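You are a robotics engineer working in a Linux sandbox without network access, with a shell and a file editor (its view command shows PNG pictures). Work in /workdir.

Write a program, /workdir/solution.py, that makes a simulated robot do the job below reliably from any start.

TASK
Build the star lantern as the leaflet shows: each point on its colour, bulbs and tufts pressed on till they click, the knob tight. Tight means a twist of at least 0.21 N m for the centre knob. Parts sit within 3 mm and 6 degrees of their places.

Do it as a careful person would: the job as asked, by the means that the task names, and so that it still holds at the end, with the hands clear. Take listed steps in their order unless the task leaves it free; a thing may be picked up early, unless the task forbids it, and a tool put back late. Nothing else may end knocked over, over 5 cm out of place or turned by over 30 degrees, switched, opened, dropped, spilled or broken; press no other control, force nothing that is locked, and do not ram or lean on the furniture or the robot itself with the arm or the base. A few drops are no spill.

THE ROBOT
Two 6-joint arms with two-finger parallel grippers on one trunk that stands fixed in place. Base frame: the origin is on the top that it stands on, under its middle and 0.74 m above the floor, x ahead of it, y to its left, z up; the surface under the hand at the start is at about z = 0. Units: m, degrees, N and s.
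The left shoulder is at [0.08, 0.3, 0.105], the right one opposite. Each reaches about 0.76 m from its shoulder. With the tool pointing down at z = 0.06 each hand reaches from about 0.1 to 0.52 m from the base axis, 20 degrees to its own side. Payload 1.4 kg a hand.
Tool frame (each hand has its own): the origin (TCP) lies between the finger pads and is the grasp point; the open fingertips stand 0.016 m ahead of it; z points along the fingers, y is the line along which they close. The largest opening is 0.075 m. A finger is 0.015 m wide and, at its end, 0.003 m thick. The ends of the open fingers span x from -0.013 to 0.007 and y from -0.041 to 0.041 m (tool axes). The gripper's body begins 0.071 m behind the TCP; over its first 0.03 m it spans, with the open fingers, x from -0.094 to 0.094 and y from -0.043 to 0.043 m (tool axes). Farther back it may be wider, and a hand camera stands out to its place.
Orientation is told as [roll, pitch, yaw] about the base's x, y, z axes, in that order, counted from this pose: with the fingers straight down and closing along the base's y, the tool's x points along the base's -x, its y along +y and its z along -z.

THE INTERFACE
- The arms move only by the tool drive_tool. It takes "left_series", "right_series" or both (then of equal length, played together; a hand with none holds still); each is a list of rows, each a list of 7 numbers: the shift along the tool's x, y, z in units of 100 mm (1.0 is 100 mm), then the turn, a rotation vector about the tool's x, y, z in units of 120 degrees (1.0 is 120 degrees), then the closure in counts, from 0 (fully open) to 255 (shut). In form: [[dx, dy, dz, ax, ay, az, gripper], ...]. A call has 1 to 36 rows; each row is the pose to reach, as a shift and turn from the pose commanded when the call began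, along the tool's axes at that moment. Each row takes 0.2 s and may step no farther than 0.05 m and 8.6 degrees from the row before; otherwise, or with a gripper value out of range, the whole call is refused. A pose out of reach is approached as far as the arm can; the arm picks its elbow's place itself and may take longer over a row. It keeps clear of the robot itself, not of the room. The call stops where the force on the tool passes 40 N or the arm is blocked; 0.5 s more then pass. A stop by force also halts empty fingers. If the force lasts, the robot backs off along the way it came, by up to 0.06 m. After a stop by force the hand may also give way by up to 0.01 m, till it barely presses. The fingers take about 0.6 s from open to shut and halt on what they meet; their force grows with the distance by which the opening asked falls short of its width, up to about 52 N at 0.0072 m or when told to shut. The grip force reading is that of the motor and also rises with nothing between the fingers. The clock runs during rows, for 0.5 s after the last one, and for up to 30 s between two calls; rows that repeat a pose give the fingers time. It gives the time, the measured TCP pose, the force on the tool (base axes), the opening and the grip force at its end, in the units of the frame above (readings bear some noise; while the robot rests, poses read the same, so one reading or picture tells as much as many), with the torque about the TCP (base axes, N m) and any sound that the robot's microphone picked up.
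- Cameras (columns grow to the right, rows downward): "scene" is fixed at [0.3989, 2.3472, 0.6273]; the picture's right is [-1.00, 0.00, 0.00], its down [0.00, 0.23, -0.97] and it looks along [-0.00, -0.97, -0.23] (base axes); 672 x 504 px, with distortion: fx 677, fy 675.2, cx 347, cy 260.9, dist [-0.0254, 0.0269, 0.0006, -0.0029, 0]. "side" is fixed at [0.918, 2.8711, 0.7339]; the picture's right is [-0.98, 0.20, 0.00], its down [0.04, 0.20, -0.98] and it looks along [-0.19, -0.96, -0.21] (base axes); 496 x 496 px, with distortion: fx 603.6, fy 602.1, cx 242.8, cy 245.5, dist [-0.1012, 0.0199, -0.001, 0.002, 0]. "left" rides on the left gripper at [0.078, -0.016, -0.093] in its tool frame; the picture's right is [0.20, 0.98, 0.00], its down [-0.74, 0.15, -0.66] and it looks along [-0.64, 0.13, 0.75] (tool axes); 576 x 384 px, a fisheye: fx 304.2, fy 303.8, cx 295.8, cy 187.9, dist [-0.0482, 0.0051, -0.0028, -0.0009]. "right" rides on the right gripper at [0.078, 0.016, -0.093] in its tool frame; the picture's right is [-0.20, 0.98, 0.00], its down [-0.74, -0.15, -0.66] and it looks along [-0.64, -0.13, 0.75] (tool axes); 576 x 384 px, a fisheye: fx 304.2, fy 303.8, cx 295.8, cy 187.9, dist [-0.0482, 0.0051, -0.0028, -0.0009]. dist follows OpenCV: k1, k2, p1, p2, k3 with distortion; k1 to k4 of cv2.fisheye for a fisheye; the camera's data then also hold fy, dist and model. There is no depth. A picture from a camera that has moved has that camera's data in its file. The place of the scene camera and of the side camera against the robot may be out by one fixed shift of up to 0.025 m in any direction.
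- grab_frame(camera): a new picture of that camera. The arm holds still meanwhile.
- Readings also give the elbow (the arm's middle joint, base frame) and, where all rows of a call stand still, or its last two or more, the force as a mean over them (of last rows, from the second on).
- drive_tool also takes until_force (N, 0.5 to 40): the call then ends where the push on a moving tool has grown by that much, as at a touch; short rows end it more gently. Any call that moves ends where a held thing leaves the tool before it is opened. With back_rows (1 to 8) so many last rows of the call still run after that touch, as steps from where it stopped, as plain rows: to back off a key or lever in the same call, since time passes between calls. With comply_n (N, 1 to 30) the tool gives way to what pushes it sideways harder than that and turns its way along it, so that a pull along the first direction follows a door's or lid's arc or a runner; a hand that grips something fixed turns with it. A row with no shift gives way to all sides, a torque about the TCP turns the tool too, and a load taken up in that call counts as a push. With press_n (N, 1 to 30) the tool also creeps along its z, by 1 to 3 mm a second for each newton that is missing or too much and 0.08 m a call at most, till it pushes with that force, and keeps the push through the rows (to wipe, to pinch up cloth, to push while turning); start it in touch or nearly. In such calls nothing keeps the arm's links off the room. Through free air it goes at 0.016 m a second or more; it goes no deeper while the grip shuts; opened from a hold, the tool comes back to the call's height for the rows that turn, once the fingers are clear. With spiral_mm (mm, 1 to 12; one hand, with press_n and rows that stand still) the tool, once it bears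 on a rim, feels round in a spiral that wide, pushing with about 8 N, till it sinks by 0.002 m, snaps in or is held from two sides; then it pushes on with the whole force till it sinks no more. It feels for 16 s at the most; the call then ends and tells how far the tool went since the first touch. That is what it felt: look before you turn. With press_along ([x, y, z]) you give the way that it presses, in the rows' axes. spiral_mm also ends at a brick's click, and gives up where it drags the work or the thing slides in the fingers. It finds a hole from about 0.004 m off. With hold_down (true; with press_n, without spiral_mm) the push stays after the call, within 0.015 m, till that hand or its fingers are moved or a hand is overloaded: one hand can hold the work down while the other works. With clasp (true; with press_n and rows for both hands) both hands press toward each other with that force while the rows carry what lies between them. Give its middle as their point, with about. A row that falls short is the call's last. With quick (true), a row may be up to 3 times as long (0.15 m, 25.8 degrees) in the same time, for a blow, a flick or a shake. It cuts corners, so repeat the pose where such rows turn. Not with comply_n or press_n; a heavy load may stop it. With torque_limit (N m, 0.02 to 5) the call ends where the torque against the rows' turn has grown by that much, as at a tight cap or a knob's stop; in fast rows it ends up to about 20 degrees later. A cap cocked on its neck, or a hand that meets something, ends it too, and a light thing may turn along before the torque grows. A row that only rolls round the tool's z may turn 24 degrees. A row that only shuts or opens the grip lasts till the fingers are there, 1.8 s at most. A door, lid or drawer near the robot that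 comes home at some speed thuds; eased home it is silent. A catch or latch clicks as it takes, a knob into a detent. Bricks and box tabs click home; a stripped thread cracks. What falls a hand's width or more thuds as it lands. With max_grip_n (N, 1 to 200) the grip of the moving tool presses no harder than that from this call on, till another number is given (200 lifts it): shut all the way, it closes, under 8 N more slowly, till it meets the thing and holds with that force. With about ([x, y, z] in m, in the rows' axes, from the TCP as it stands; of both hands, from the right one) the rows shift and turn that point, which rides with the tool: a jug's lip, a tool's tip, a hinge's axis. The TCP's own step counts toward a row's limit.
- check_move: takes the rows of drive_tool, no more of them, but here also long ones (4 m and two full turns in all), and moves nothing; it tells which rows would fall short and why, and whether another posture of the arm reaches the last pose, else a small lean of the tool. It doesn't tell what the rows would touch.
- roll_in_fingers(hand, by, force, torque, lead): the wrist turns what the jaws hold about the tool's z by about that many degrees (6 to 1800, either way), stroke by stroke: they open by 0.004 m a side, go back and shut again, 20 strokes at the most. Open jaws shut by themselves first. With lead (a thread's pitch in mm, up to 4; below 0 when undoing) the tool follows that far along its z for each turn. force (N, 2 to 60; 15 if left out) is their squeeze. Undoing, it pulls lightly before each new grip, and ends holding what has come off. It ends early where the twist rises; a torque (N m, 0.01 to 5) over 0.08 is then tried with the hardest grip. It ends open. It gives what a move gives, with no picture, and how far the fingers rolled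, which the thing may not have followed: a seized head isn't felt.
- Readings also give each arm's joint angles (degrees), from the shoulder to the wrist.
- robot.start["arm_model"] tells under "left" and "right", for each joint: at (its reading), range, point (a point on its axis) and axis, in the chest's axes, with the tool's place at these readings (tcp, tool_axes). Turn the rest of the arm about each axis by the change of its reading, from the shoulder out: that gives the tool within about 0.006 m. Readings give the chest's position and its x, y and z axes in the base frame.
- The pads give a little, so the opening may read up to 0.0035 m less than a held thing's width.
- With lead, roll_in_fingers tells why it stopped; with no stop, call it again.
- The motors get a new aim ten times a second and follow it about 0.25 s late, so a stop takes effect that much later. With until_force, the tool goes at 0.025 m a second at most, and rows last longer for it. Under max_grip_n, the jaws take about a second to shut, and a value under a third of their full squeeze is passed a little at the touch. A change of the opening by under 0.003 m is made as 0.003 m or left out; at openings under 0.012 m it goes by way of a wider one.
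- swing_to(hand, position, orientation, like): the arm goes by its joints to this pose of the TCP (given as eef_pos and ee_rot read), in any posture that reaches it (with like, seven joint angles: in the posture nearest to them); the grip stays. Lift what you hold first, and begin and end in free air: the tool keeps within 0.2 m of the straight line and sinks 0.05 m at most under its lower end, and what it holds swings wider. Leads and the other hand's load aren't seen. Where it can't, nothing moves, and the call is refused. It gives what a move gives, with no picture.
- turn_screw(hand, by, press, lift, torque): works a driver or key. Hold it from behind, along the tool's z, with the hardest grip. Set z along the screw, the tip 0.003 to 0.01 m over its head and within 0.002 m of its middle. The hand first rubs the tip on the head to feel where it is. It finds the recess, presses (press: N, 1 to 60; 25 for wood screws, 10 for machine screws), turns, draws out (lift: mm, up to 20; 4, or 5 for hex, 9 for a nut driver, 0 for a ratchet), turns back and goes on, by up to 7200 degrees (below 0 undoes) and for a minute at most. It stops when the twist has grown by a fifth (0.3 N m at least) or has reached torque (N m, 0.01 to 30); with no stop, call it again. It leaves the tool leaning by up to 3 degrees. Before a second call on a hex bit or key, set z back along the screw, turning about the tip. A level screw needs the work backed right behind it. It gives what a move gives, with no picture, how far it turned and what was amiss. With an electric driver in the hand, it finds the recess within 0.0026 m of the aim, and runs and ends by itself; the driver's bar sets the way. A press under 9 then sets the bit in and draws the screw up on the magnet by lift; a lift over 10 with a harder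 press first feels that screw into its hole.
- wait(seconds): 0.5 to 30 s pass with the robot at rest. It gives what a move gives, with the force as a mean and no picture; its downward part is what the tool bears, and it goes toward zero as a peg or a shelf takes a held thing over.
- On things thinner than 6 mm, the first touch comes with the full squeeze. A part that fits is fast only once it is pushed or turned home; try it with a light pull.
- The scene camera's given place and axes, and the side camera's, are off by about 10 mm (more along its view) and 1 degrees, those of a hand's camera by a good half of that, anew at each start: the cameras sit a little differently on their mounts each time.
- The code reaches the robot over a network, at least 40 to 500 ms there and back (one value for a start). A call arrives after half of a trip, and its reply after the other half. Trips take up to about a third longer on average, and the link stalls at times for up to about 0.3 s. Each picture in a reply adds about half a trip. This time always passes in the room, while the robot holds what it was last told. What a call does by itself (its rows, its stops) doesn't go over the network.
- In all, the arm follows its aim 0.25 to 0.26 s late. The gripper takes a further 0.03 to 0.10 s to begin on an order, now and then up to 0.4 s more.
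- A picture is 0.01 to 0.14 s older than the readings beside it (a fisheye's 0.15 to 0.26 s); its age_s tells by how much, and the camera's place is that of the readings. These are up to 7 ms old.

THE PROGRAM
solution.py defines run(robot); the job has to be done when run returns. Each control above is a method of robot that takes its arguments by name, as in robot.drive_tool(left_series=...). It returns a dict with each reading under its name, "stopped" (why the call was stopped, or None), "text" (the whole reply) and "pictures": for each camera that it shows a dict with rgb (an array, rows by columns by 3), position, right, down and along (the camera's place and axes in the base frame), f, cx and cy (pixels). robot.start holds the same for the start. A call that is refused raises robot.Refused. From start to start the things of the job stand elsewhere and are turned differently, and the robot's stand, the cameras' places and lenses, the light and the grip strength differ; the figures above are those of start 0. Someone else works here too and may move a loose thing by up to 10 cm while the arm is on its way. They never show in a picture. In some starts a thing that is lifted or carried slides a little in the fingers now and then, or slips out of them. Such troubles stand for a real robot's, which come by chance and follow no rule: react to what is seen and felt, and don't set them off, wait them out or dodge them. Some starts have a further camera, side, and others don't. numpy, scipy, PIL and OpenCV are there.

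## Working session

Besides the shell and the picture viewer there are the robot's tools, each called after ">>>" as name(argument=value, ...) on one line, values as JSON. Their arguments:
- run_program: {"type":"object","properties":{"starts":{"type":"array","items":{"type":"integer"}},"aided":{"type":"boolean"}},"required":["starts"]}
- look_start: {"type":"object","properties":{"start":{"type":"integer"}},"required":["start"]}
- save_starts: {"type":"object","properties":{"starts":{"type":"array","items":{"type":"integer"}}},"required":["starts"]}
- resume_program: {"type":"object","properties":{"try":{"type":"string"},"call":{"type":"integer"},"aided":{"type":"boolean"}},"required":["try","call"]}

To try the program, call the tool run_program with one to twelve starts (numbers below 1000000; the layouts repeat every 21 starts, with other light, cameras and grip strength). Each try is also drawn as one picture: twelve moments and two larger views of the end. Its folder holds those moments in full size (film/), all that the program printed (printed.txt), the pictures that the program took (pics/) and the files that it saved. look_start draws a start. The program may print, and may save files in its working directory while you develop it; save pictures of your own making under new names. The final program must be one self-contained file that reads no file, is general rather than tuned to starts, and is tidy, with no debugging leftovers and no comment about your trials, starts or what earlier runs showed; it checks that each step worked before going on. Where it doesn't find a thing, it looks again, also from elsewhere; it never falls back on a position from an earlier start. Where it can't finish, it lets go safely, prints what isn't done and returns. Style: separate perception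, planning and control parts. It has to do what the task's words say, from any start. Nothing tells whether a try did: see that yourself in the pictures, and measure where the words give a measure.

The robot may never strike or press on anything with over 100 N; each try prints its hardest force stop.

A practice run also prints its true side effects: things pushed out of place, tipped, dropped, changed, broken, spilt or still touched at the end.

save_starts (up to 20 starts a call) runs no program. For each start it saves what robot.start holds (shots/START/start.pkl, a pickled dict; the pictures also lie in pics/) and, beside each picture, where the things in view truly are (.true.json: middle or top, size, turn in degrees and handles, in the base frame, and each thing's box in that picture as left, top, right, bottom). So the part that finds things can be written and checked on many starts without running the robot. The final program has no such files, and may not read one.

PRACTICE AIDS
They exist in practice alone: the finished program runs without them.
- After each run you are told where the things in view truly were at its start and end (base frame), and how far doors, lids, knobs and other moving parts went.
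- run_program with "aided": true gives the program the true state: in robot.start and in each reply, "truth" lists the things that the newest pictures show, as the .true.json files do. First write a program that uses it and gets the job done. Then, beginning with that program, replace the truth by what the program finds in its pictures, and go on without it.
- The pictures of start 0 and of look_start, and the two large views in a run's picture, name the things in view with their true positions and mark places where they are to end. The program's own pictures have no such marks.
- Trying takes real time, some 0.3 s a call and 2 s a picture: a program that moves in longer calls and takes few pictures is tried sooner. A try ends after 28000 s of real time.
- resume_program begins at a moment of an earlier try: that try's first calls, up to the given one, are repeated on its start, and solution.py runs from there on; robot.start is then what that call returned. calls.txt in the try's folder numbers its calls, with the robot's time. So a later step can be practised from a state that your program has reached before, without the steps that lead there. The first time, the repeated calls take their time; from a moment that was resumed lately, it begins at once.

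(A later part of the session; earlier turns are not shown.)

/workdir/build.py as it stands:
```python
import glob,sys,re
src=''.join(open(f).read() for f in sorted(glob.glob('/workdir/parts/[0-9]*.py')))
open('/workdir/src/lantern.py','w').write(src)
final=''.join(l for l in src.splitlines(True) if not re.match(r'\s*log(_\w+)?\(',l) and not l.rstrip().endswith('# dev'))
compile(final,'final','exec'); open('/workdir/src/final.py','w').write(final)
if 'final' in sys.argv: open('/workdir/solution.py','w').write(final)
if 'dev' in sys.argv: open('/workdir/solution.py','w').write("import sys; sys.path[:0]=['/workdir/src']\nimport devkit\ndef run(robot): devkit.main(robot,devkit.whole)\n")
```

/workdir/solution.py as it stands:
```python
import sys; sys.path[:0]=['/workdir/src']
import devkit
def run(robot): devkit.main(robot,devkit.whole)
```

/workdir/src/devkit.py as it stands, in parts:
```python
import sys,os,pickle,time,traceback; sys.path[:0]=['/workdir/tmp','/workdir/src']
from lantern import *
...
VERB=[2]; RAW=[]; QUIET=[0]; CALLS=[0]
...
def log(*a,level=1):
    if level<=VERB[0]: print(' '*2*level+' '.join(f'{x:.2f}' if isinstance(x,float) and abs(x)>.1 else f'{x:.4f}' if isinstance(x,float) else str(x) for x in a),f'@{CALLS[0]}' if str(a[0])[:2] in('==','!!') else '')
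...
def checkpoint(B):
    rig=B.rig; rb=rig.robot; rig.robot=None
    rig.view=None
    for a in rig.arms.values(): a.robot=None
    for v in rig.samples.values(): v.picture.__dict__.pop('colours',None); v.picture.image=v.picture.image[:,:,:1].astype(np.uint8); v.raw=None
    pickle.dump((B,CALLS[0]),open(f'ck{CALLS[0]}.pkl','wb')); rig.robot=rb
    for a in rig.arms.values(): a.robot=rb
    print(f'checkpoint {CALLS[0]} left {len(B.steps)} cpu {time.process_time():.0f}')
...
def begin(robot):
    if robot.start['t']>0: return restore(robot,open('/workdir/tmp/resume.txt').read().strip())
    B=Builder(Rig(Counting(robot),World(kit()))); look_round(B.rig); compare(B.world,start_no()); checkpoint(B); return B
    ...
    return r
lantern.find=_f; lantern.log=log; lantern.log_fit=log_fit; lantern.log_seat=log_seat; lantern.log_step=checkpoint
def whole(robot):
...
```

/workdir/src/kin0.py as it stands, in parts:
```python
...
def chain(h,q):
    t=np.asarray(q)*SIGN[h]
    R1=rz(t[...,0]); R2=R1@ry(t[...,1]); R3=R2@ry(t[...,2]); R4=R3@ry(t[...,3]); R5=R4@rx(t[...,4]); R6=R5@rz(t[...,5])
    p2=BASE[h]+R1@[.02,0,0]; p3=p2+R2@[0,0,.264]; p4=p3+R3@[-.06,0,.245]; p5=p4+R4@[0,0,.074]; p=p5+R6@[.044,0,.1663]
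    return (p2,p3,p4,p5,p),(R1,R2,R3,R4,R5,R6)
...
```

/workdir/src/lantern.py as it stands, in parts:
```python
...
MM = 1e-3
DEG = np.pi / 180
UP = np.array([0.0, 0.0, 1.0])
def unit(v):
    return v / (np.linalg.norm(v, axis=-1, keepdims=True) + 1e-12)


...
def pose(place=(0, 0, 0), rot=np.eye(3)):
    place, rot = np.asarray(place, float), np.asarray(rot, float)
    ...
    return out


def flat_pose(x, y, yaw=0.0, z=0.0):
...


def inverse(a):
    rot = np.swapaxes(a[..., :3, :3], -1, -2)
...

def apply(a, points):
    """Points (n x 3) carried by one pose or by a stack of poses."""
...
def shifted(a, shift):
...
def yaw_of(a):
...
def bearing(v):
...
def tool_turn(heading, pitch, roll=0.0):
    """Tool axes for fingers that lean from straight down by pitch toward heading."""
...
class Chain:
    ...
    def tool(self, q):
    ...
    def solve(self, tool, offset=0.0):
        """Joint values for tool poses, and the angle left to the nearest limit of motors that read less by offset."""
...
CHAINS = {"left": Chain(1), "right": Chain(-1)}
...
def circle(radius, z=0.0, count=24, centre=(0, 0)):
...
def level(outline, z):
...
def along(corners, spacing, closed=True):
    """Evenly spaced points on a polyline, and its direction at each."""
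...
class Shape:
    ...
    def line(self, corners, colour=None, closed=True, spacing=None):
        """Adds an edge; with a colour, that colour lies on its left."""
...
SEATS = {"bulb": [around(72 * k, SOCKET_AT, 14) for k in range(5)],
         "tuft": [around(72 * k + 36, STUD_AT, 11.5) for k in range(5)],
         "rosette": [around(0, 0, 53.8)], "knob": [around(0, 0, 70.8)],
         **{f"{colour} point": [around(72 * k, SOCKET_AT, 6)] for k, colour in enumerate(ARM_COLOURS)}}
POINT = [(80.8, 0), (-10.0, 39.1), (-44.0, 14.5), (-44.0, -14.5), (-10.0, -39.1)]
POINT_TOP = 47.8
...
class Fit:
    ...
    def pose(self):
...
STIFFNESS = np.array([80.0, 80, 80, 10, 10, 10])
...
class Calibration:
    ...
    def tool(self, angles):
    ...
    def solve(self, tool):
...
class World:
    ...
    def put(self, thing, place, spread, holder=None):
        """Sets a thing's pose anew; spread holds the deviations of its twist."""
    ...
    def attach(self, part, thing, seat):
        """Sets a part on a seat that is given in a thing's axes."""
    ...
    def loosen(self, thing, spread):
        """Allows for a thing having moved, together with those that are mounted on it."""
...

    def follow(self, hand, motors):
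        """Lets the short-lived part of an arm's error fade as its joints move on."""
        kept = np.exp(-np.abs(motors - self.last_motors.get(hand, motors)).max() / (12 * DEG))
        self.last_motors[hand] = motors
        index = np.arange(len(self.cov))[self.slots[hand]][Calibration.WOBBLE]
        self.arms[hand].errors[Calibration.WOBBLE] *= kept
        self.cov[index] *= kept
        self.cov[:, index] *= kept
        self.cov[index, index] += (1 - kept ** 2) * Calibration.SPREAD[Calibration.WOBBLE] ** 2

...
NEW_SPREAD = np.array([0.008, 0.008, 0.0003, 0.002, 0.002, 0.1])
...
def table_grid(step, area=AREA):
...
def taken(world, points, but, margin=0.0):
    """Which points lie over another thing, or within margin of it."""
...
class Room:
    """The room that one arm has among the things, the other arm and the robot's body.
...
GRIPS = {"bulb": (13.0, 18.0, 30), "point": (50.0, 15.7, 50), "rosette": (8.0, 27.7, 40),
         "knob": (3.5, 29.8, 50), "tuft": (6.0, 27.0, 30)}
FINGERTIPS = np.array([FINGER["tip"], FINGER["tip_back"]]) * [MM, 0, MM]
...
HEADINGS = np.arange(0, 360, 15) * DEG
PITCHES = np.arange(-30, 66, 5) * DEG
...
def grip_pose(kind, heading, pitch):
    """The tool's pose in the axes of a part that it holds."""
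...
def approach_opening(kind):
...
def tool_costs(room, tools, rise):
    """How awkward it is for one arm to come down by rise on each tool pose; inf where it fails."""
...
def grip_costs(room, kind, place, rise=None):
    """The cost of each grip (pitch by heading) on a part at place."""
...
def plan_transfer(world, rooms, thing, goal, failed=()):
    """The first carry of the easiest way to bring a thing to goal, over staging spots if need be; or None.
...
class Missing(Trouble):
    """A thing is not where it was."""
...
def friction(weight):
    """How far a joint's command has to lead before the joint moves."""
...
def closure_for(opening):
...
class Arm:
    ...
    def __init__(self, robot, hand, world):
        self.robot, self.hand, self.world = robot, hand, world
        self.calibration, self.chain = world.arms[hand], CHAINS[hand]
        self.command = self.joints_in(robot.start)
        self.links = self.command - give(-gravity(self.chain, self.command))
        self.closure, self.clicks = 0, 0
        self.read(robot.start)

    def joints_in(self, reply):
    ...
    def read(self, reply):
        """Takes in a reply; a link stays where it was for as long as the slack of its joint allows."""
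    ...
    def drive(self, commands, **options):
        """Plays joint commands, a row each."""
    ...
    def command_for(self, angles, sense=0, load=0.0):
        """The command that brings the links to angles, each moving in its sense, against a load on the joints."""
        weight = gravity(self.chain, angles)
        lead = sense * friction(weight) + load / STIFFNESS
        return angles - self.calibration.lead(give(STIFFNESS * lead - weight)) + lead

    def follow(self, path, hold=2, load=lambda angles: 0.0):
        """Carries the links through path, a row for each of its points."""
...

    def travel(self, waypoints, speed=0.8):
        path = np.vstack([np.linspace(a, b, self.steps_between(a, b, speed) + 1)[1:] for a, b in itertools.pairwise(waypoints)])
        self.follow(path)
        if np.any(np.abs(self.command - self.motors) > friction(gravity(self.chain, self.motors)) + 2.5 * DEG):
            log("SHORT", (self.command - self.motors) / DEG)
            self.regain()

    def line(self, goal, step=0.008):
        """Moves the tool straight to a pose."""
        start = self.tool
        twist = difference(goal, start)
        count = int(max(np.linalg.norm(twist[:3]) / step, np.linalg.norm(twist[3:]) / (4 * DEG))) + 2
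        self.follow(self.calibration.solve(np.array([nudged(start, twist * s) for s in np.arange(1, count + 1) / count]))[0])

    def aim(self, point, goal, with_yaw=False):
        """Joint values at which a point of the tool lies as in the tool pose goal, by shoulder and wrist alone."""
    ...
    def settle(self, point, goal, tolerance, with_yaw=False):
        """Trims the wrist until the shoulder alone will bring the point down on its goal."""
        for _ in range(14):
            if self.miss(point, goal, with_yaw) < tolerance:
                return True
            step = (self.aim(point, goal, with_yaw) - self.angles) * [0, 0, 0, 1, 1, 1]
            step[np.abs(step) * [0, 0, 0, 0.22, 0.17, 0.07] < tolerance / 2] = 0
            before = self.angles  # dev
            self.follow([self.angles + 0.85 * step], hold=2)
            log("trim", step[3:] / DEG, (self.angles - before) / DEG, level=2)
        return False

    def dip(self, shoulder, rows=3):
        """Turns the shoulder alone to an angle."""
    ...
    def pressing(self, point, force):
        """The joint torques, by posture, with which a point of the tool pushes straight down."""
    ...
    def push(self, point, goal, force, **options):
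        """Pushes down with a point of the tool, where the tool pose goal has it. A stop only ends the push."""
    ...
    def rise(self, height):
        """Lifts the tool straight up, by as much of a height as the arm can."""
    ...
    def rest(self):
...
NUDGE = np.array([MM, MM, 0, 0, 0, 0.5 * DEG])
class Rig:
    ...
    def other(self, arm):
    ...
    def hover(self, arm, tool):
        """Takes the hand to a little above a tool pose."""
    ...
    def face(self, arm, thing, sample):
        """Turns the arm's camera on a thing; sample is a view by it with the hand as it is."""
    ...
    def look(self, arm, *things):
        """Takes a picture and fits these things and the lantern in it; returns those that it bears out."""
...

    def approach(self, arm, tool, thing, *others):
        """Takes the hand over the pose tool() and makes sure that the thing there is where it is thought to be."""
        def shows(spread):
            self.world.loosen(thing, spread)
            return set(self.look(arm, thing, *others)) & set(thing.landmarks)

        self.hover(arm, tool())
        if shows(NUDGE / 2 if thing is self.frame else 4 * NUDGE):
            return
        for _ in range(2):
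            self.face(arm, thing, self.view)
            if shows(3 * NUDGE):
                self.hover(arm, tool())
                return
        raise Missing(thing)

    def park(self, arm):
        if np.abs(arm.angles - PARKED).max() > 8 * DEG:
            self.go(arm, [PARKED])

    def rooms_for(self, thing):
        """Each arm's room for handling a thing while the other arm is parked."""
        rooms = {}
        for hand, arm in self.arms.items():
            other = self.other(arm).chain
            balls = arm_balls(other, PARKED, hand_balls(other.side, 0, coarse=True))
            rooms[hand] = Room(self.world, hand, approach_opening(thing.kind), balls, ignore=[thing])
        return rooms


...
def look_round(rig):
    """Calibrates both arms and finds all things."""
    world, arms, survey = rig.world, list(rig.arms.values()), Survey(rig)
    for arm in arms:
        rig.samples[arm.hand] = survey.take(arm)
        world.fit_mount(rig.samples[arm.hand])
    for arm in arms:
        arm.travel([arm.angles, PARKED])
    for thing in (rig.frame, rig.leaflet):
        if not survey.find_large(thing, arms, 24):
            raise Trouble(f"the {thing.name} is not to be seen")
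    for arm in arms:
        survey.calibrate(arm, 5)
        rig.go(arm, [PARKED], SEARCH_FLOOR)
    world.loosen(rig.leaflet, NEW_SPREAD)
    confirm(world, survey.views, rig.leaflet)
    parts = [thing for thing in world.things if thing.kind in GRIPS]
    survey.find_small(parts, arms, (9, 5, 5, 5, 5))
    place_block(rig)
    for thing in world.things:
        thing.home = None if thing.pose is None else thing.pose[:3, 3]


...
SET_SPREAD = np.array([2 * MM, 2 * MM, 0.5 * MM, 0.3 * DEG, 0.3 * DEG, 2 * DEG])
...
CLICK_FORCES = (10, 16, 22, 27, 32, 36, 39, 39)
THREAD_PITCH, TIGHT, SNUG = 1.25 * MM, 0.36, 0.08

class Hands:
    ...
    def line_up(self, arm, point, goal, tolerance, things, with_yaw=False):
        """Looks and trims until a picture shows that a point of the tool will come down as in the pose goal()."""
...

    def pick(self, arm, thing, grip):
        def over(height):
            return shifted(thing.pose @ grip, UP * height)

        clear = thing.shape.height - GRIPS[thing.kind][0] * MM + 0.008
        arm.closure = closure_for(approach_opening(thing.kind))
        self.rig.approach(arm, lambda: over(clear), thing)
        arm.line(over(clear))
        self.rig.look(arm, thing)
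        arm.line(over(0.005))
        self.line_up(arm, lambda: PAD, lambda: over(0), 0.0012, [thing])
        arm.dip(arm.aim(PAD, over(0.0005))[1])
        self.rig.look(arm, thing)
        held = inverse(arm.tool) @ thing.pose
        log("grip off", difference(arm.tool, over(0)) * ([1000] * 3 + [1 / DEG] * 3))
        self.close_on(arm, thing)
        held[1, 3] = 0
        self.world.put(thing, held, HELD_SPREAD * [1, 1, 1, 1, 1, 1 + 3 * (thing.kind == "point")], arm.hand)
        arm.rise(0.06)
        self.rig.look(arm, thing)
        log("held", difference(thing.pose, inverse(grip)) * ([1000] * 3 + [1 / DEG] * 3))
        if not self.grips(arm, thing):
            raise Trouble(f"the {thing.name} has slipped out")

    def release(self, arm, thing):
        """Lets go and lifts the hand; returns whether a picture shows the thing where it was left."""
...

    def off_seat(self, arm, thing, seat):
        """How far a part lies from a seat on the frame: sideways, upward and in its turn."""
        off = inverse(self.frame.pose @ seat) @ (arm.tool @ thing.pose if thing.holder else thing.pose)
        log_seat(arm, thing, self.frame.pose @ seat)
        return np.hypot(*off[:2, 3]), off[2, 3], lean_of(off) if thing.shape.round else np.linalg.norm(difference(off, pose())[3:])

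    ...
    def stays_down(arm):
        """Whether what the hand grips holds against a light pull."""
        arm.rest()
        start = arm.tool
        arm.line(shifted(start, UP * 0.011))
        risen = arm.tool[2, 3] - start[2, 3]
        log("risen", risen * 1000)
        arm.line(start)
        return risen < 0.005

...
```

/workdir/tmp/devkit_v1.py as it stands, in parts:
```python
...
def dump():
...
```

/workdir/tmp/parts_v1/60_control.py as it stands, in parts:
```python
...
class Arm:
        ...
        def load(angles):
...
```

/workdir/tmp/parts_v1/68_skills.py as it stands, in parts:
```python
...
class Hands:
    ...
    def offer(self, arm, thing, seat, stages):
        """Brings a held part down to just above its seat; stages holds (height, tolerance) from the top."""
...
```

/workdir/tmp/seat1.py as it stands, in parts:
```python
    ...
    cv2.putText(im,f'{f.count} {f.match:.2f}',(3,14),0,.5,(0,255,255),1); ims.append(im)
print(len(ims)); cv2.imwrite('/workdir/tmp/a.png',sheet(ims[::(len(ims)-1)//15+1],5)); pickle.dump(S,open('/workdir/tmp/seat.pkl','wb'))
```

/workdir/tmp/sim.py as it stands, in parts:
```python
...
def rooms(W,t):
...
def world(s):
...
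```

```bash
cd /workdir && (python tmp/sim.py 1 9 16 19 0 3 4 6 7 8 10 > tmp/sim_a.txt 2>&1 &  python tmp/sim.py 11 12 13 14 15 17 18 20 2 5 > tmp/sim_b.txt 2>&1; wait); cat tmp/sim_a.txt tmp/sim_b.txt | cut -c1-220
```

```text
1 r20/2|r30/3|r35/3|r20/2|r20/2|yel r20/1|red XXX|whi r10/5 r35/2|blu l65/10 l40/2|gre r65/10 l25/1|ros r25/2|kno r30/2|T r35/120|r25/2|l50/7|l20/1|r15/1|r15/1 18s
9 r30/2|r40/4|l35/3|l25/2|l25/2|yel r25/1|red XXX|whi r40/5|blu l65/12 l40/3|gre XXX|ros l35/2|kno r35/3|T r50/120|r40/3|XXX|l25/1|l10/1|r15/1 18s
16 r30/2|r30/2|l30/2|l15/2|l20/3|yel r15/0|red XXX|whi l45/3|blu l65/11 l35/2|gre r65/11 l20/1|ros l30/3|kno r25/2|T r30/120|r25/1|l45/5|l15/1|r15/1|r15/1 14s
19 r30/2|r30/2|r30/2|r20/2|r15/2|yel r15/0|red XXX|whi l15/4 r35/1|blu l55/9 l40/2|gre r60/9 l25/1|ros r25/2|kno l40/3|T r30/120|r30/2|l50/7|l20/1|r10/1|r10/1 20s
0 l20/2|l15/2|l10/2|l10/2|l10/2|yel l20/1|red l35/2|whi l25/1|blu l20/1|gre l55/8 l15/1|ros l45/3|kno l15/1|T l10/180|l30/3|l15/1|l15/1|l15/1|l25/1 6s
3 l20/2|l15/2|l15/2|l15/2|l5/4|yel l20/1|red l40/3|whi l20/1|blu l25/1|gre l65/10 l20/1|ros l50/4|kno l15/1|T l5/195|l30/5|l15/1|l10/1|l10/1|l20/1 17s
4 l20/3|l15/3|l10/3|l10/2|l10/2|yel l20/1|red l40/3|whi l25/1|blu l15/1|gre l60/8 l15/1|ros l35/1|kno l20/2|T l20/150|l40/5|l20/1|l15/1|l10/1|l20/1 20s
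6 l20/2|l15/2|l10/2|l10/2|l25/3|yel l30/2|red l40/3|whi l20/1|blu l15/1|gre l60/9 l10/1|ros l40/2|kno l15/2|T l10/180|l30/3|l15/1|l15/1|l10/1|l20/1 8s
7 l15/2|l15/2|l15/2|l15/2|l15/2|yel l20/1|red l35/2|whi l25/1|blu l30/2|gre l60/8 l20/1|ros l40/2|kno l15/1|T l10/195|l30/2|l15/1|l15/1|l10/1|l20/1 6s
8 l15/2|l15/2|l15/2|l15/2|l5/3|yel l20/1|red l35/2|whi l30/1|blu l25/1|gre l55/9 l20/1|ros l45/2|kno l15/2|T l10/195|l25/1|l15/1|l15/1|l15/1|l15/1 6s
Traceback (most recent call last):
  File "/workdir/tmp/sim.py", line 30, in <module>
    t0=time.time(); W,fr=world(s); print(s,simulate(W,fr),f'{time.time()-t0:.0f}s')
                         ~~~~~^^^
  File "/workdir/tmp/sim.py", line 7, in world
    for t in W.things: t.home=t.pose[:3,3]
                              ~~~~~~^^^^^^
TypeError: 'NoneType' object is not subscriptable
11 r40/3|l15/3|l10/2|l15/2|l15/2|yel l25/1|red l40/3|whi l25/1|blu l15/0|gre l55/8 l10/1|ros l35/1|kno l25/2|T l20/150|l45/6|l20/1|l15/1|l10/1|l25/1 17s
12 l20/2|l15/2|l10/2|l10/2|l20/2|yel l20/1|red l40/2|whi l35/2|blu l15/1|gre l55/8 l15/1|ros l25/1|kno l15/2|T l20/150|l40/4|l15/1|l15/1|l10/1|l25/2 14s
13 l15/2|l15/2|l15/2|l15/2|l20/3|yel l30/2|red l35/2|whi l20/0|blu l20/1|gre l55/8 l15/1|ros l40/2|kno l30/2|T l10/195|l20/1|l15/1|l10/1|l10/1|l15/1 8s
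Traceback (most recent call last):
  File "/workdir/tmp/sim.py", line 30, in <module>
    t0=time.time(); W,fr=world(s); print(s,simulate(W,fr),f'{time.time()-t0:.0f}s')
                         ~~~~~^^^
  File "/workdir/tmp/sim.py", line 7, in world
    for t in W.things: t.home=t.pose[:3,3]
                              ~~~~~~^^^^^^
TypeError: 'NoneType' object is not subscriptable
```

```bash
cd /workdir && python - <<'E'
import sys; sys.path[:0]=['src','tmp']
from devkit import *
import sim
ims=[]
for s in (1,9,16,19):
    W,fr=sim.world(s); im=np.full((500,520,3),170,np.uint8); S=480
    P=lambda p:(int(300-p[1]*S),int(470-p[0]*S))
    for sy in (.3,-.3):
        cv2.circle(im,P((.06,sy)),12,(0,0,0),-1)
        for r in (.46,.625,.725): cv2.circle(im,P((.06,sy)),int(r*S),(120,120,120),1,cv2.LINE_AA)
    for t in W.things:
        col={'red':(0,0,255),'yellow':(0,230,230),'green':(0,180,0),'blue':(255,0,0),'white':(255,255,255),None:(60,60,60)}[t.colour]
        for b in t.shape.bodies:
            px=np.array([P(p) for p in apply(t.pose,b)],np.int32); cv2.polylines(im,[cv2.convexHull(px)],True,col,2 if t.colour else 1)
    cv2.putText(im,str(s),(5,20),0,.7,(0,0,0),2); ims.append(im)
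    print(s,[(t.name[:4],t.pose[:2,3].round(3).tolist(),round(yaw_of(t.pose)/DEG),round(min(np.hypot(t.pose[0,3]-.06,t.pose[1,3]-y) for y in(.3,-.3)),3)) for t in W.things if t.kind in('frame','point')])
cv2.imwrite('tmp/a.png',np.vstack([np.hstack(ims[:2]),np.hstack(ims[2:])]))
E
```

```text
1 [('fram', [0.51, -0.059], -89, np.float64(0.511)), ('red ', [0.767, -0.045], 0, np.float64(0.751)), ('yell', [0.283, -0.13], -86, np.float64(0.28)), ('gree', [0.746, -0.179], 1, np.float64(0.696)), ('blue', [0.722, 0.077], 0, np.float64(0.698)), ('whit', [0.181, -0.206], -96, np.float64(0.153))]
9 [('fram', [0.536, -0.022], -93, np.float64(0.552)), ('red ', [0.772, 0.002], 4, np.float64(0.772)), ('yell', [0.322, -0.049], -93, np.float64(0.363)), ('gree', [0.77, -0.11], 4, np.float64(0.735)), ('blue', [0.763, 0.175], -15, np.float64(0.714)), ('whit', [0.2, -0.046], -81, np.float64(0.29))]
16 [('fram', [0.482, -0.035], -91, np.float64(0.499)), ('red ', [0.77, -0.045], 5, np.float64(0.754)), ('yell', [0.268, -0.097], -98, np.float64(0.29)), ('gree', [0.742, -0.167], -3, np.float64(0.695)), ('blue', [0.738, 0.084], -2, np.float64(0.712)), ('whit', [0.146, -0.103], -91, np.float64(0.215))]
19 [('fram', [0.501, -0.066], -88, np.float64(0.499)), ('red ', [0.781, -0.035], 5, np.float64(0.768)), ('yell', [0.277, -0.124], -101, np.float64(0.279)), ('gree', [0.733, -0.181], 12, np.float64(0.684)), ('blue', [0.71, 0.171], 2, np.float64(0.663)), ('whit', [0.156, -0.117], -98, np.float64(0.206))]
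```

View /workdir/tmp/a.png

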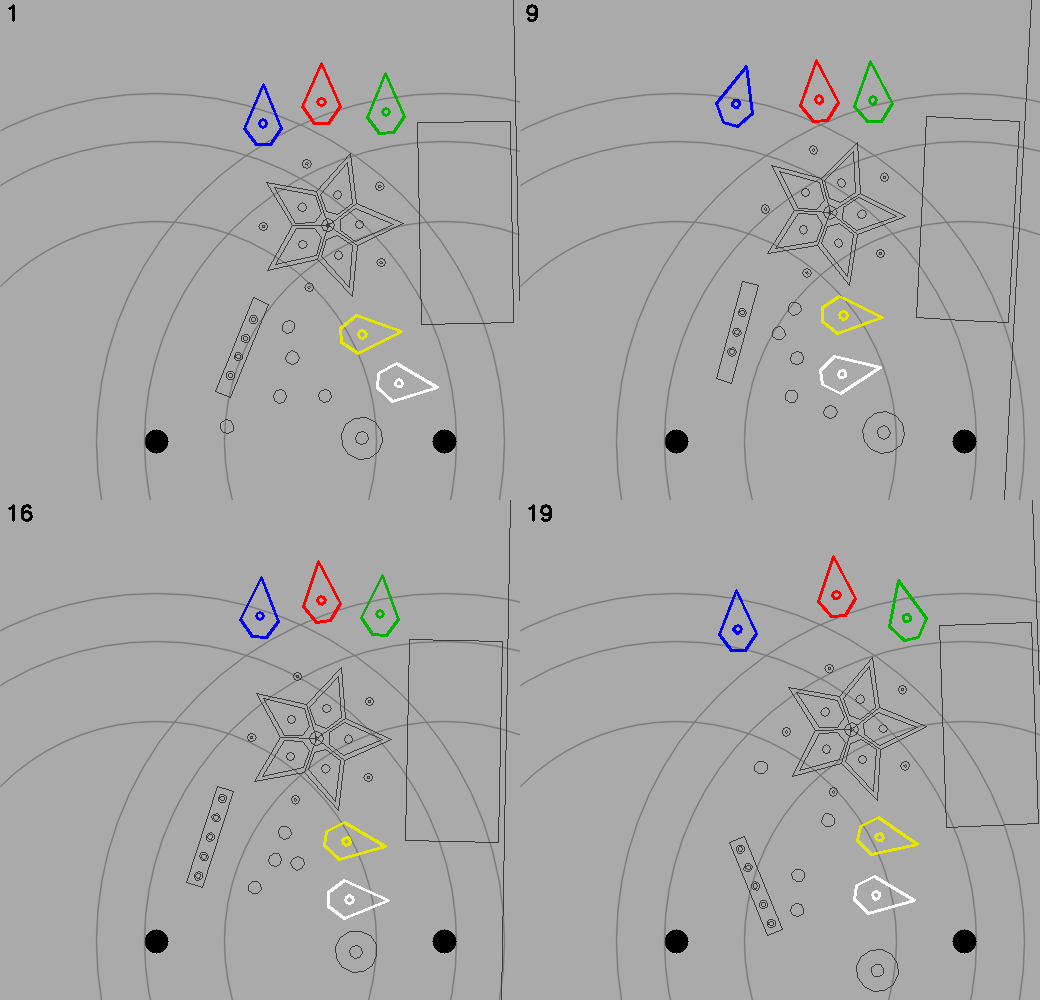

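```bash
cd /workdir && cat > parts/57_reach.py <<'E'


# =============================================================================
# Planning: bringing far things within reach
# =============================================================================

HANDY_FRAME, HANDY_POINT, FRAME_ROOM = 0.42, 0.65, 0.175
SHUT_TIPS = np.array([(x, y, z) for x, z in FINGERTIPS[:, ::2] for y in (-2.5 * MM, 2.5 * MM)])


def reach_to(places):
    """The distance of places from the nearer arm."""
    return np.min([np.linalg.norm((places - chain.base)[..., :2], axis=-1) for chain in CHAINS.values()], axis=0)


def plan_frame_shift(world, frame):
    """A free shift over the table that brings a far frame nearer to an arm; or None."""
    shifts = table_grid(0.01, [(-0.11, 0.115)] * 2)
    shifts = shifts[np.linalg.norm(shifts, axis=1) < 0.115]
    rim = frame.pose[:3, 3] * [1, 1, 0] + circle(FRAME_ROOM, count=72)
    ways = rim + shifts[:, None, None] * np.array([0.33, 0.66, 1])[:, None, None]
    newly = np.einsum("sk,rk->sr", shifts, rim - rim.mean(0)) > 0
    blocked = taken(world, ways.reshape(-1, 3), [frame] + frame.mounted).reshape(ways.shape[:3]).any(1) & newly
    excess = (reach_to(frame.pose[:3, 3] + shifts) - HANDY_FRAME).clip(0)
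    best = np.where(blocked.any(1), np.inf, excess + 0.25 * np.linalg.norm(shifts, axis=1)).argmin()
    return shifts[best] if reach_to(frame.pose[:3, 3]) - HANDY_FRAME - excess[best] > 0.015 else None


def plan_slide(rooms, kind, place, shift):
    """The hand and the grip with which a handle of a kind is slid from a place by shift; or None."""
    costs = np.array([np.max([grip_costs(room, kind, shifted(place, shift * share), 0.03) for share in (0, 0.5, 1)], axis=0)
                      for room in rooms.values()])
    hand, pitch, heading = np.unravel_index(costs.argmin(), costs.shape)
    return (list(rooms)[hand], grip_pose(kind, HEADINGS[heading], PITCHES[pitch])) if np.isfinite(costs.min()) else None


def plan_draw(world, rooms, point):
    """The hand, its fingertip's spot and its turn on a far point's top, and the shift that draws the point in; or None."""
    offers = []
    for hand, room in rooms.items():
        away = (point.pose[:3, 3] - room.arm.chain.base) * [1, 1, 0]
        lengths = np.arange(0.015, min(np.linalg.norm(away) - HANDY_POINT, 0.1), 0.005)
        rim = apply(point.pose, along(level(POINT, 0), 8 * MM)[0])
        lengths = list(itertools.takewhile(lambda s: not taken(world, rim - s * unit(away), [point], 0.012).any(), lengths))
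        lead, swing, pitch, roll = np.reshape(np.meshgrid(np.arange(14, 25, 5) * MM, np.arange(-15, 16, 5) * DEG,
                                                          np.arange(50, 73, 4) * DEG, np.arange(-105, 106, 15) * DEG), (4, -1))
        rots = tool_turn(bearing(away) + swing, pitch, roll)
        tips = SHUT_TIPS[(rots @ SHUT_TIPS.T)[:, 2].argmin(1)]
        tools = pose(point.pose[:3, 3] + UP * POINT_TOP * MM - lead[:, None] * unit(away) - np.einsum("nij,nj->ni", rots, tips), rots)
        at_start = tool_costs(room, tools, 0.03) + 150 * lead
        for length in lengths[::-3]:
            costs = at_start + np.max([tool_costs(room, shifted(tools, -share * length * unit(away)), 0.03) for share in (0.5, 1)], axis=0)
            best = costs.argmin()
            offers.append((costs[best] + 150 * (np.linalg.norm(away) - length), hand, tips[best],
                           inverse(point.pose) @ tools[best], -length * unit(away)))
            log("draw?", hand, length, costs[best], lead[best], np.array([swing[best], pitch[best], roll[best]]) / DEG, level=3)
    best = min(offers, key=lambda offer: offer[0], default=(np.inf,))
    return best[1:] if np.isfinite(best[0]) else None
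E
python build.py; cat > tmp/b1.py <<'E'
import sys; sys.path[:0]=['/workdir/src','/workdir/tmp']
from devkit import *
import sim
VERB[0]=3
for s in (1,9,16,19):
    W,fr=sim.world(s); by={t.name:t for t in W.things}
    print('##',s,'shift at once',plan_frame_shift(W,fr))
    W.attach(by['yellow point'],fr,SEATS['yellow point'][0])
    for t,seat in zip([t for t in W.things if t.kind=='bulb'],SEATS['bulb']): W.attach(t,fr,seat)
    sh=plan_frame_shift(W,fr); print('after yellow',sh)
    if sh is not None: W.put(fr,shifted(fr.pose,sh),np.zeros(6))
    print('reach',reach_to(fr.pose[:3,3]))
    t=by['red point']; r=plan_draw(W,sim.rooms(W,t),t)
    if r:
        q,m=W.arms[r[0]].solve(t.pose@r[2]); print(r[0],r[3],q/DEG,m/DEG); t.pose=shifted(t.pose,r[3])
        tr=plan_transfer(W,sim.rooms(W,t),t,fr.pose@SEATS['red point'][0]); print(tr and (tr.hand,tr.pitch/DEG,tr.cost))
E
python tmp/b1.py
```

```text
## 1 shift at once [-0.02 -0.01  0.  ]
after yellow [-0.04 -0.01  0.  ]
reach 0.47074279939476676
      draw? left 0.0950 8.78 0.0240 [ -5.  70. -90.] 
      draw? left 0.0800 8.52 0.0240 [ -5.  70. -90.] 
      draw? left 0.0650 8.52 0.0240 [ -5.  70. -90.] 
      draw? left 0.0500 8.53 0.0240 [ -5.  70. -90.] 
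      draw? left 0.0350 8.97 0.0240 [ -5.  70. -90.] 
      draw? left 0.0200 8.81 0.0240 [ -5.  70. -90.] 
      draw? right 0.0950 4.01 0.0140 [-10.  62. -75.] 
      draw? right 0.0800 4.02 0.0140 [-10.  66. -75.] 
      draw? right 0.0650 4.07 0.0140 [-15.  66. -75.] 
      draw? right 0.0500 4.09 0.0140 [-10.  66. -75.] 
      draw? right 0.0350 4.14 0.0140 [-15.  66. -75.] 
      draw? right 0.0200 4.18 0.0140 [-15.  66. -75.] 
right [-0.09 -0.03  0.  ] [17.53 68.19 41.68  9.19  6.66 78.85] 8.305472224212803
('right', np.float64(55.0), np.float64(8.570031021168822))
## 9 shift at once None
after yellow [-0.03 -0.01  0.  ]
reach 0.5208714103016892
      draw? left 0.0750 4.14 0.0140 [10. 66. 90.] 
      draw? left 0.0600 4.17 0.0140 [10. 66. 90.] 
      draw? left 0.0450 4.21 0.0140 [10. 66. 90.] 
      draw? left 0.0300 4.17 0.0140 [ 5. 70. 90.] 
      draw? left 0.0150 4.22 0.0140 [10. 70. 90.] 
      draw? right 0.0700 6.63 0.0240 [-15.  62. -90.] 
      draw? right 0.0550 6.13 0.0190 [-15.  66. -75.] 
      draw? right 0.0400 6.13 0.0190 [-15.  66. -75.] 
      draw? right 0.0250 6.29 0.0190 [-15.  66. -75.] 
left [-0.07  0.03  0.  ] [-20.44  72.47  39.51   3.04  -6.91 -93.42] 7.583315253428871
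('left', np.float64(65.0), np.float64(10.12846542502189))
## 16 shift at once None
after yellow [-0.02 -0.01  0.  ]
reach 0.4764188947399781
      draw? left 0.0950 7.79 0.0240 [15. 70. 75.] 
      draw? left 0.0800 7.90 0.0240 [15. 70. 75.] 
      draw? left 0.0650 8.00 0.0240 [15. 70. 75.] 
      draw? left 0.0500 8.28 0.0240 [15. 70. 75.] 
      draw? left 0.0350 8.58 0.0240 [15. 70. 75.] 
      draw? left 0.0200 8.50 0.0190 [-10.  70. -90.] 
      draw? right 0.0950 4.33 0.0140 [-15.  66. -75.] 
      draw? right 0.0800 3.91 0.0140 [10. 62. 90.] 
      draw? right 0.0650 3.87 0.0140 [10. 62. 90.] 
      draw? right 0.0500 3.90 0.0140 [10. 62. 90.] 
      draw? right 0.0350 3.91 0.0140 [10. 62. 90.] 
      draw? right 0.0200 3.95 0.0140 [10. 62. 90.] 
right [-0.09 -0.03  0.  ] [19.   66.11 49.17  0.25 12.85 81.14] 10.80148211831989
('right', np.float64(59.99999999999999), np.float64(11.685027721290503))
## 19 shift at once None
after yellow [-0.11 -0.    0.  ]
reach 0.40546180076176563
      draw? left 0.0950 6.03 0.0240 [10. 70. 90.] 
      draw? left 0.0800 5.91 0.0240 [10. 70. 90.] 
      draw? left 0.0650 5.94 0.0240 [10. 70. 90.] 
      draw? left 0.0500 5.99 0.0240 [15. 70. 90.] 
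      draw? left 0.0350 6.06 0.0240 [15. 70. 90.] 
      draw? left 0.0200 6.19 0.0240 [15. 70. 90.] 
      draw? right 0.0950 4.08 0.0140 [10. 66. 90.] 
      draw? right 0.0800 4.07 0.0140 [10. 66. 90.] 
      draw? right 0.0650 4.05 0.0140 [10. 66. 90.] 
      draw? right 0.0500 4.08 0.0140 [10. 66. 90.] 
      draw? right 0.0350 4.13 0.0140 [10. 66. 90.] 
      draw? right 0.0200 4.21 0.0140 [10. 66. 90.] 
right [-0.09 -0.03  0.  ] [ 22.5   70.74  42.97   1.23  -7.17 -92.85] 8.737076247256923
('right', np.float64(59.99999999999999), np.float64(9.25354562498817))
```

```bash
cd /workdir && cat > tmp/ed.py <<'E'
def sub(f,a,b,n=1):
    f='/workdir/'+f if '/' in f else __import__('glob').glob(f'/workdir/parts/{f}*')[0]
    s=open(f).read(); assert s.count(a)>=1,(f,a); open(f,'w').write(s.replace(a,b) if n==0 else s.replace(a,b,n))
def between(f,a,b,new):
    f='/workdir/'+f if '/' in f else __import__('glob').glob(f'/workdir/parts/{f}*')[0]
    s=open(f).read(); i=s.index(a); j=s.index(b,i) if b else len(s); open(f,'w').write(s[:i]+new+s[j:])
E
python - <<'E'
import sys; sys.path[:0]=['tmp']
from ed import *
sub('55','''         "knob": (3.5, 29.8, 50), "tuft": (6.0, 27.0, 30)}''','''         "knob": (3.5, 29.8, 50), "tuft": (6.0, 27.0, 30), "frame": (62.0, 7.5, 25)}''')
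sub('67','if thing.kind in GRIPS]','if thing.name in SEATS]')
sub('68','''    def pick(self, arm, thing, grip):
        def over(height):''','''    def grasp(self, arm, thing, grip):
        """Closes the fingers on a thing; returns its pose in the tool's axes."""
        def over(height):''')
sub('68','''        held[1, 3] = 0
        self.world.put''','''        held[1, 3] = 0
        return held

    def pick(self, arm, thing, grip):
        held = self.grasp(arm, thing, grip)
        self.world.put''')
sub('68','''    def off_seat(self''','''    def slide_frame(self, arm, handle, grip, shift):
        """Slides the frame over the table by a handle in its middle."""
        centre = self.grasp(arm, handle, grip)[:3, 3]
        arm.line(shifted(arm.tool, shift))
        arm.rest()
        self.world.put(self.frame, flat_pose(*apply(arm.tool, centre[None])[0, :2], yaw_of(self.frame.pose)), 2 * SET_SPREAD)
        self.release(arm, handle)
        self.rig.verify(arm, self.frame)

    def draw(self, arm, point, tip, touch, shift):
        """Draws a point over the table with the shut fingers' tip pressed lightly on its top."""
        def over(height):
            return shifted(point.pose @ touch, UP * height)

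        arm.closure = closure_for(0)
        self.rig.approach(arm, lambda: over(0.022), point)
        arm.line(over(0.008))
        self.line_up(arm, lambda: tip, lambda: over(0), 0.002, [point])
        arm.dip(arm.aim(tip, over(0))[1])
        arm.push(tip, over(0), DRAWING_FORCE)
        start = arm.tool
        log("touch", (apply(start, tip[None])[0] - point.pose[:3, 3]) * 1000)
        path = np.array([shifted(start, shift * share) for share in np.linspace(0, 1, 20)[1:]])
        arm.follow(arm.calibration.solve(path)[0], load=arm.pressing(tip, DRAWING_FORCE))
        moved = np.diff(apply(np.array([start, arm.tool]), tip[None]), axis=0)[0, 0] * [1, 1, 0]
        log("drawn", shift * 1000, moved * 1000, apply(arm.tool, tip[None])[0, 2] * 1000)
        self.rig.look(arm)  # dev
        self.world.put(point, shifted(point.pose, moved), NEW_SPREAD)
        arm.rise(0.04)
        self.rig.verify(arm, point)

    def off_seat(self''')
sub('68','THREAD_PITCH,','DRAWING_FORCE = 3\nTHREAD_PITCH,')
sub('68','''        arm.line(shifted(start, UP * 0.011))''','''        arm.line(shifted(start, UP * 0.008))''')
between('65','    def approach(','    def park(','''    def verify(self, arm, thing, *others):
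        """Makes sure that a thing is where it is thought to be, if need be from elsewhere; returns whether the arm has stayed."""
        for attempt in range(3):
            if attempt:
                self.face(arm, thing, self.view)
            self.world.loosen(thing, NUDGE / 2 if thing is self.frame and not attempt else 4 * NUDGE)
            if set(self.look(arm, thing, *others)) & set(thing.landmarks):
                return not attempt
        raise Missing(thing)

    def approach(self, arm, tool, thing, *others):
        """Takes the hand over the pose tool() and makes sure of the thing there."""
        self.hover(arm, tool())
        if not self.verify(arm, thing, *others):
            self.hover(arm, tool())

''')
sub('65','''    def rooms_for(self, thing):''','''    def rooms_for(self, thing, opening=None):''')
sub('65','''Room(self.world, hand, approach_opening(thing.kind), balls, ignore=[thing])''','''Room(self.world, hand, opening or approach_opening(thing.kind), balls, ignore=[thing])''')
# friction learning
sub('60','''        self.closure, self.clicks = 0, 0
''','''        self.closure, self.clicks = 0, 0
        self.drag = np.zeros((3, 6))
''')
sub('60','''        lead = sense * friction(weight) + load / STIFFNESS
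''','''        lead = sense * (friction(weight) + self.drag[sense, range(6)]) + load / STIFFNESS
''')
between('60','    def follow(','    def travel(','''    def follow(self, path, hold=2, load=lambda angles: 0.0, free=False):
        """Carries the links through path, a row for each of its points; a move through free air teaches their friction."""
        at, commands = self.angles, []
        for angles in path:
            sense = np.where(np.abs(angles - at) > 0.02 * DEG, np.sign(angles - at), 0).astype(int)
            at = np.where(sense, angles, at)
            commands.append(self.command_for(at, sense, load(at)))
        before = self.angles  # dev
        self.drive(commands + commands[-1:] * hold)
        log_move(self, before, at, sense, free)
        if free:
            shortfall = np.clip(sense * (at - self.angles), -0.6 * DEG, 0.6 * DEG)
            self.drag[sense, range(6)] = np.clip(self.drag[sense, range(6)] + 0.2 * shortfall, -0.4 * DEG, 1.2 * DEG)

''')
sub('60','        self.follow(path)\n','        self.follow(path, free=True)\n')
sub('60','self.follow([self.angles + 0.85 * step], hold=2)','self.follow([self.angles + 0.85 * step], free=True)')
sub('60','for s in np.arange(1, count + 1) / count]))[0])','for s in np.arange(1, count + 1) / count]))[0], free=free)')
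sub('60','def line(self, goal, step=0.008):','def line(self, goal, free=True):')
sub('60','np.linalg.norm(twist[:3]) / step,','np.linalg.norm(twist[:3]) / 0.008,')
sub('68','arm.line(shifted(start, UP * 0.008))','arm.line(shifted(start, UP * 0.008), free=False)')
sub('68','arm.line(start)','arm.line(start, free=False)')
sub('68','arm.line(shifted(arm.tool, shift))','arm.line(shifted(arm.tool, shift), free=False)')
sub('src/devkit.py','lantern.find=_f;','''def log_move(arm,before,at,sense,free):
    held=[t.kind for t in arm.world.things if t.holder==arm.hand]
    with open('moves.pkl','ab') as f: pickle.dump((CALLS[0],arm.hand,held,free,before,at,arm.angles,sense,arm.command,arm.motors,arm.drag.copy()),f)
lantern.log_move=log_move
lantern.find=_f;''')
E
cat > src/exp_b.py <<'E'
from devkit import *
def truth(B,name):
    t=B.rig.arms['left'].robot.wait(seconds=.5).get('truth'); t=t.get('things',[]) if isinstance(t,dict) else t
    print('   truly',[(u['name'],u['centre'],u['yaw'],u['tilt']) for u in t or [] if name in u['name']])
def body(robot):
    B=begin(robot); rig=B.rig; W=B.world; by={t.name:t for t in W.things}
    sh=plan_frame_shift(W,B.frame); print('shift',sh)
    if sh is None: sh=np.array([-.012,0,0])
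    hand,grip=plan_slide(rig.rooms_for(B.frame),'frame',B.frame.pose,sh); arm=rig.arms[hand]; rig.park(rig.other(arm)); print('== slide',hand,B.frame.pose[:3,3]*1000)
    B.hands.slide_frame(arm,B.frame,grip,sh); print(B.frame.pose[:3,3]*1000); checkpoint(B)
    t=by['red point']; hand,tip,touch,shift=plan_draw(W,rig.rooms_for(t,.002),t); arm=rig.arms[hand]; rig.park(rig.other(arm)); print('== draw',hand,shift*1000,t.pose[:3,3]*1000)
    B.hands.draw(arm,t,tip,touch,shift); print(t.pose[:3,3]*1000); checkpoint(B)
E
python build.py; printf "import sys; sys.path[:0]=['/workdir/src']\nimport devkit,exp_b\ndef run(robot): devkit.main(robot,exp_b.body)\n" > solution.py; python -c "
import sys; sys.path[:0]=['src']
from devkit import *
a=np.zeros((3,6)); print(a[0,range(6)].shape, a[np.array([1,-1,0,0,1,1]),range(6)].shape)"
```

```text
(6,) (6,)
```

>>> run_program(starts=[1,9], aided=true)

```text
start 1: the program ran to its end; ended at 253 s after 92 calls; force stops 0; side effects: none; picture: runs/029_start1/film.png
truly, at the start (base frame, m): star frame middle [0.51, -0.065, 0.039], turned -179.0 degrees; red star point middle [0.786, -0.045, 0.032], turned 0.0 degrees; yellow star point middle [0.284, -0.149, 0.032], turned -86.0 degrees; green star point middle [0.765, -0.179, 0.032], turned 1.0 degrees; blue star point middle [0.741, 0.077, 0.032], turned 0.0 degrees; white star point middle [0.179, -0.225, 0.032], turned -96.0 degrees; centre rosette middle [0.066, -0.129, 0.009], turned 170.0 degrees; lantern bulb middle [0.313, 0.097, 0.022], turned 158.0 degrees; lantern bulb middle [0.274, 0.113, 0.022], turned 158.0 degrees; lantern bulb middle [0.236, 0.129, 0.022], turned 158.0 degrees; lantern bulb middle [0.197, 0.145, 0.022], turned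 158.0 degrees; tinsel tuft middle [0.298, 0.024, 0.014], turned -151.0 degrees; tinsel tuft middle [0.234, 0.016, 0.014], turned -176.0 degrees; tinsel tuft middle [0.153, 0.041, 0.014], turned 168.0 degrees; tinsel tuft middle [0.154, -0.052, 0.014], turned 166.0 degrees; centre knob middle [0.09, 0.152, 0.011], turned 149.0 degrees
truly, at the end (base frame, m): star frame middle [0.576, -0.048, 0.039], turned -178.0 degrees; red star point middle [0.786, -0.045, 0.032], turned 0.0 degrees; yellow star point middle [0.284, -0.149, 0.032], turned -86.0 degrees; green star point middle [0.765, -0.179, 0.032], turned 1.0 degrees; blue star point middle [0.741, 0.077, 0.032], turned 0.0 degrees; white star point middle [0.179, -0.225, 0.032], turned -96.0 degrees; centre rosette middle [0.066, -0.129, 0.009], turned 170.0 degrees; lantern bulb middle [0.313, 0.097, 0.022], turned 158.0 degrees; lantern bulb middle [0.274, 0.113, 0.022], turned 158.0 degrees; lantern bulb middle [0.236, 0.129, 0.022], turned 158.0 degrees; lantern bulb middle [0.197, 0.145, 0.022], turned 158.0 degrees; lantern bulb middle [0.158, 0.161, 0.022], turned 158.0 degrees; tinsel tuft middle [0.298, 0.024, 0.014], turned -151.0 degrees; tinsel tuft middle [0.234, 0.016, 0.014], turned -176.0 degrees; tinsel tuft middle [0.153, 0.041, 0.014], turned 168.0 degrees; tinsel tuft middle [0.154, -0.052, 0.014], turned 166.0 degrees
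^^^^^^^^^^^^^^^^^^^^^^^^^^
  File "/workdir/src/lantern.py", line 1693, in approach
    if not self.verify(arm, thing, *others):
           ~~~~~~~~~~~^^^^^^^^^^^^^^^^^^^^^
  File "/workdir/src/lantern.py", line 1688, in verify
    raise Missing(thing)
lantern.Missing: the frame is not where it was

start 9: the program ran to its end; ended at 237 s after 95 calls; force stops 0; side effects: none; picture: runs/029_start9/film.png
truly, at the start (base frame, m): star frame middle [0.536, -0.028, 0.039], turned 177.0 degrees; red star point middle [0.791, 0.003, 0.032], turned 4.0 degrees; yellow star point middle [0.321, -0.068, 0.032], turned -93.0 degrees; green star point middle [0.789, -0.109, 0.032], turned 4.0 degrees; blue star point middle [0.781, 0.17, 0.032], turned -15.0 degrees; white star point middle [0.203, -0.065, 0.032], turned -81.0 degrees; centre rosette middle [0.078, -0.133, 0.009], turned 175.0 degrees; lantern bulb middle [0.328, 0.162, 0.022], turned 166.0 degrees; lantern bulb middle [0.287, 0.173, 0.022], turned 166.0 degrees; lantern bulb middle [0.246, 0.183, 0.022], turned 166.0 degrees; tinsel tuft middle [0.336, 0.053, 0.014], turned 164.0 degrees; tinsel tuft middle [0.285, 0.086, 0.014], turned 161.0 degrees; tinsel tuft middle [0.233, 0.048, 0.014], turned -172.0 degrees; tinsel tuft middle [0.121, -0.022, 0.014], turned -179.0 degrees; tinsel tuft middle [0.153, 0.059, 0.014], turned -156.0 degrees; lantern leaflet middle [0.55, -0.314, 0.133], turned -180.0 degrees
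truly, at the end (base frame, m): star frame middle [0.52, 0.068, 0.039], turned 159.0 degrees; red star point middle [0.791, 0.003, 0.032], turned 4.0 degrees; yellow star point middle [0.321, -0.068, 0.032], turned -93.0 degrees; green star point middle [0.789, -0.109, 0.032], turned 4.0 degrees; blue star point middle [0.781, 0.17, 0.032], turned -15.0 degrees; white star point middle [0.203, -0.065, 0.032], turned -81.0 degrees; centre rosette middle [0.078, -0.133, 0.009], turned 175.0 degrees; lantern bulb middle [0.328, 0.162, 0.022], turned 166.0 degrees; lantern bulb middle [0.287, 0.173, 0.022], turned 166.0 degrees; lantern bulb middle [0.246, 0.183, 0.022], turned 166.0 degrees; lantern bulb middle [0.206, 0.194, 0.022], turned 166.0 degrees; lantern bulb middle [0.165, 0.204, 0.022], turned 166.0 degrees; tinsel tuft middle [0.336, 0.053, 0.014], turned 164.0 degrees; tinsel tuft middle [0.285, 0.086, 0.014], turned 161.0 degrees; tinsel tuft middle [0.233, 0.048, 0.014], turned -172.0 degrees; tinsel tuft middle [0.121, -0.022, 0.014], turned -179.0 degrees
~~~~~~~~~~~~~~~~~^^^^^^^^^^^^^^^^^^^^^
  File "/workdir/src/lantern.py", line 1928, in slide_frame
    self.rig.verify(arm, self.frame)
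    ~~~~~~~~~~~~~~~^^^^^^^^^^^^^^^^^
  File "/workdir/src/lantern.py", line 1688, in verify
    raise Missing(thing)
lantern.Missing: the frame is not where it was
```

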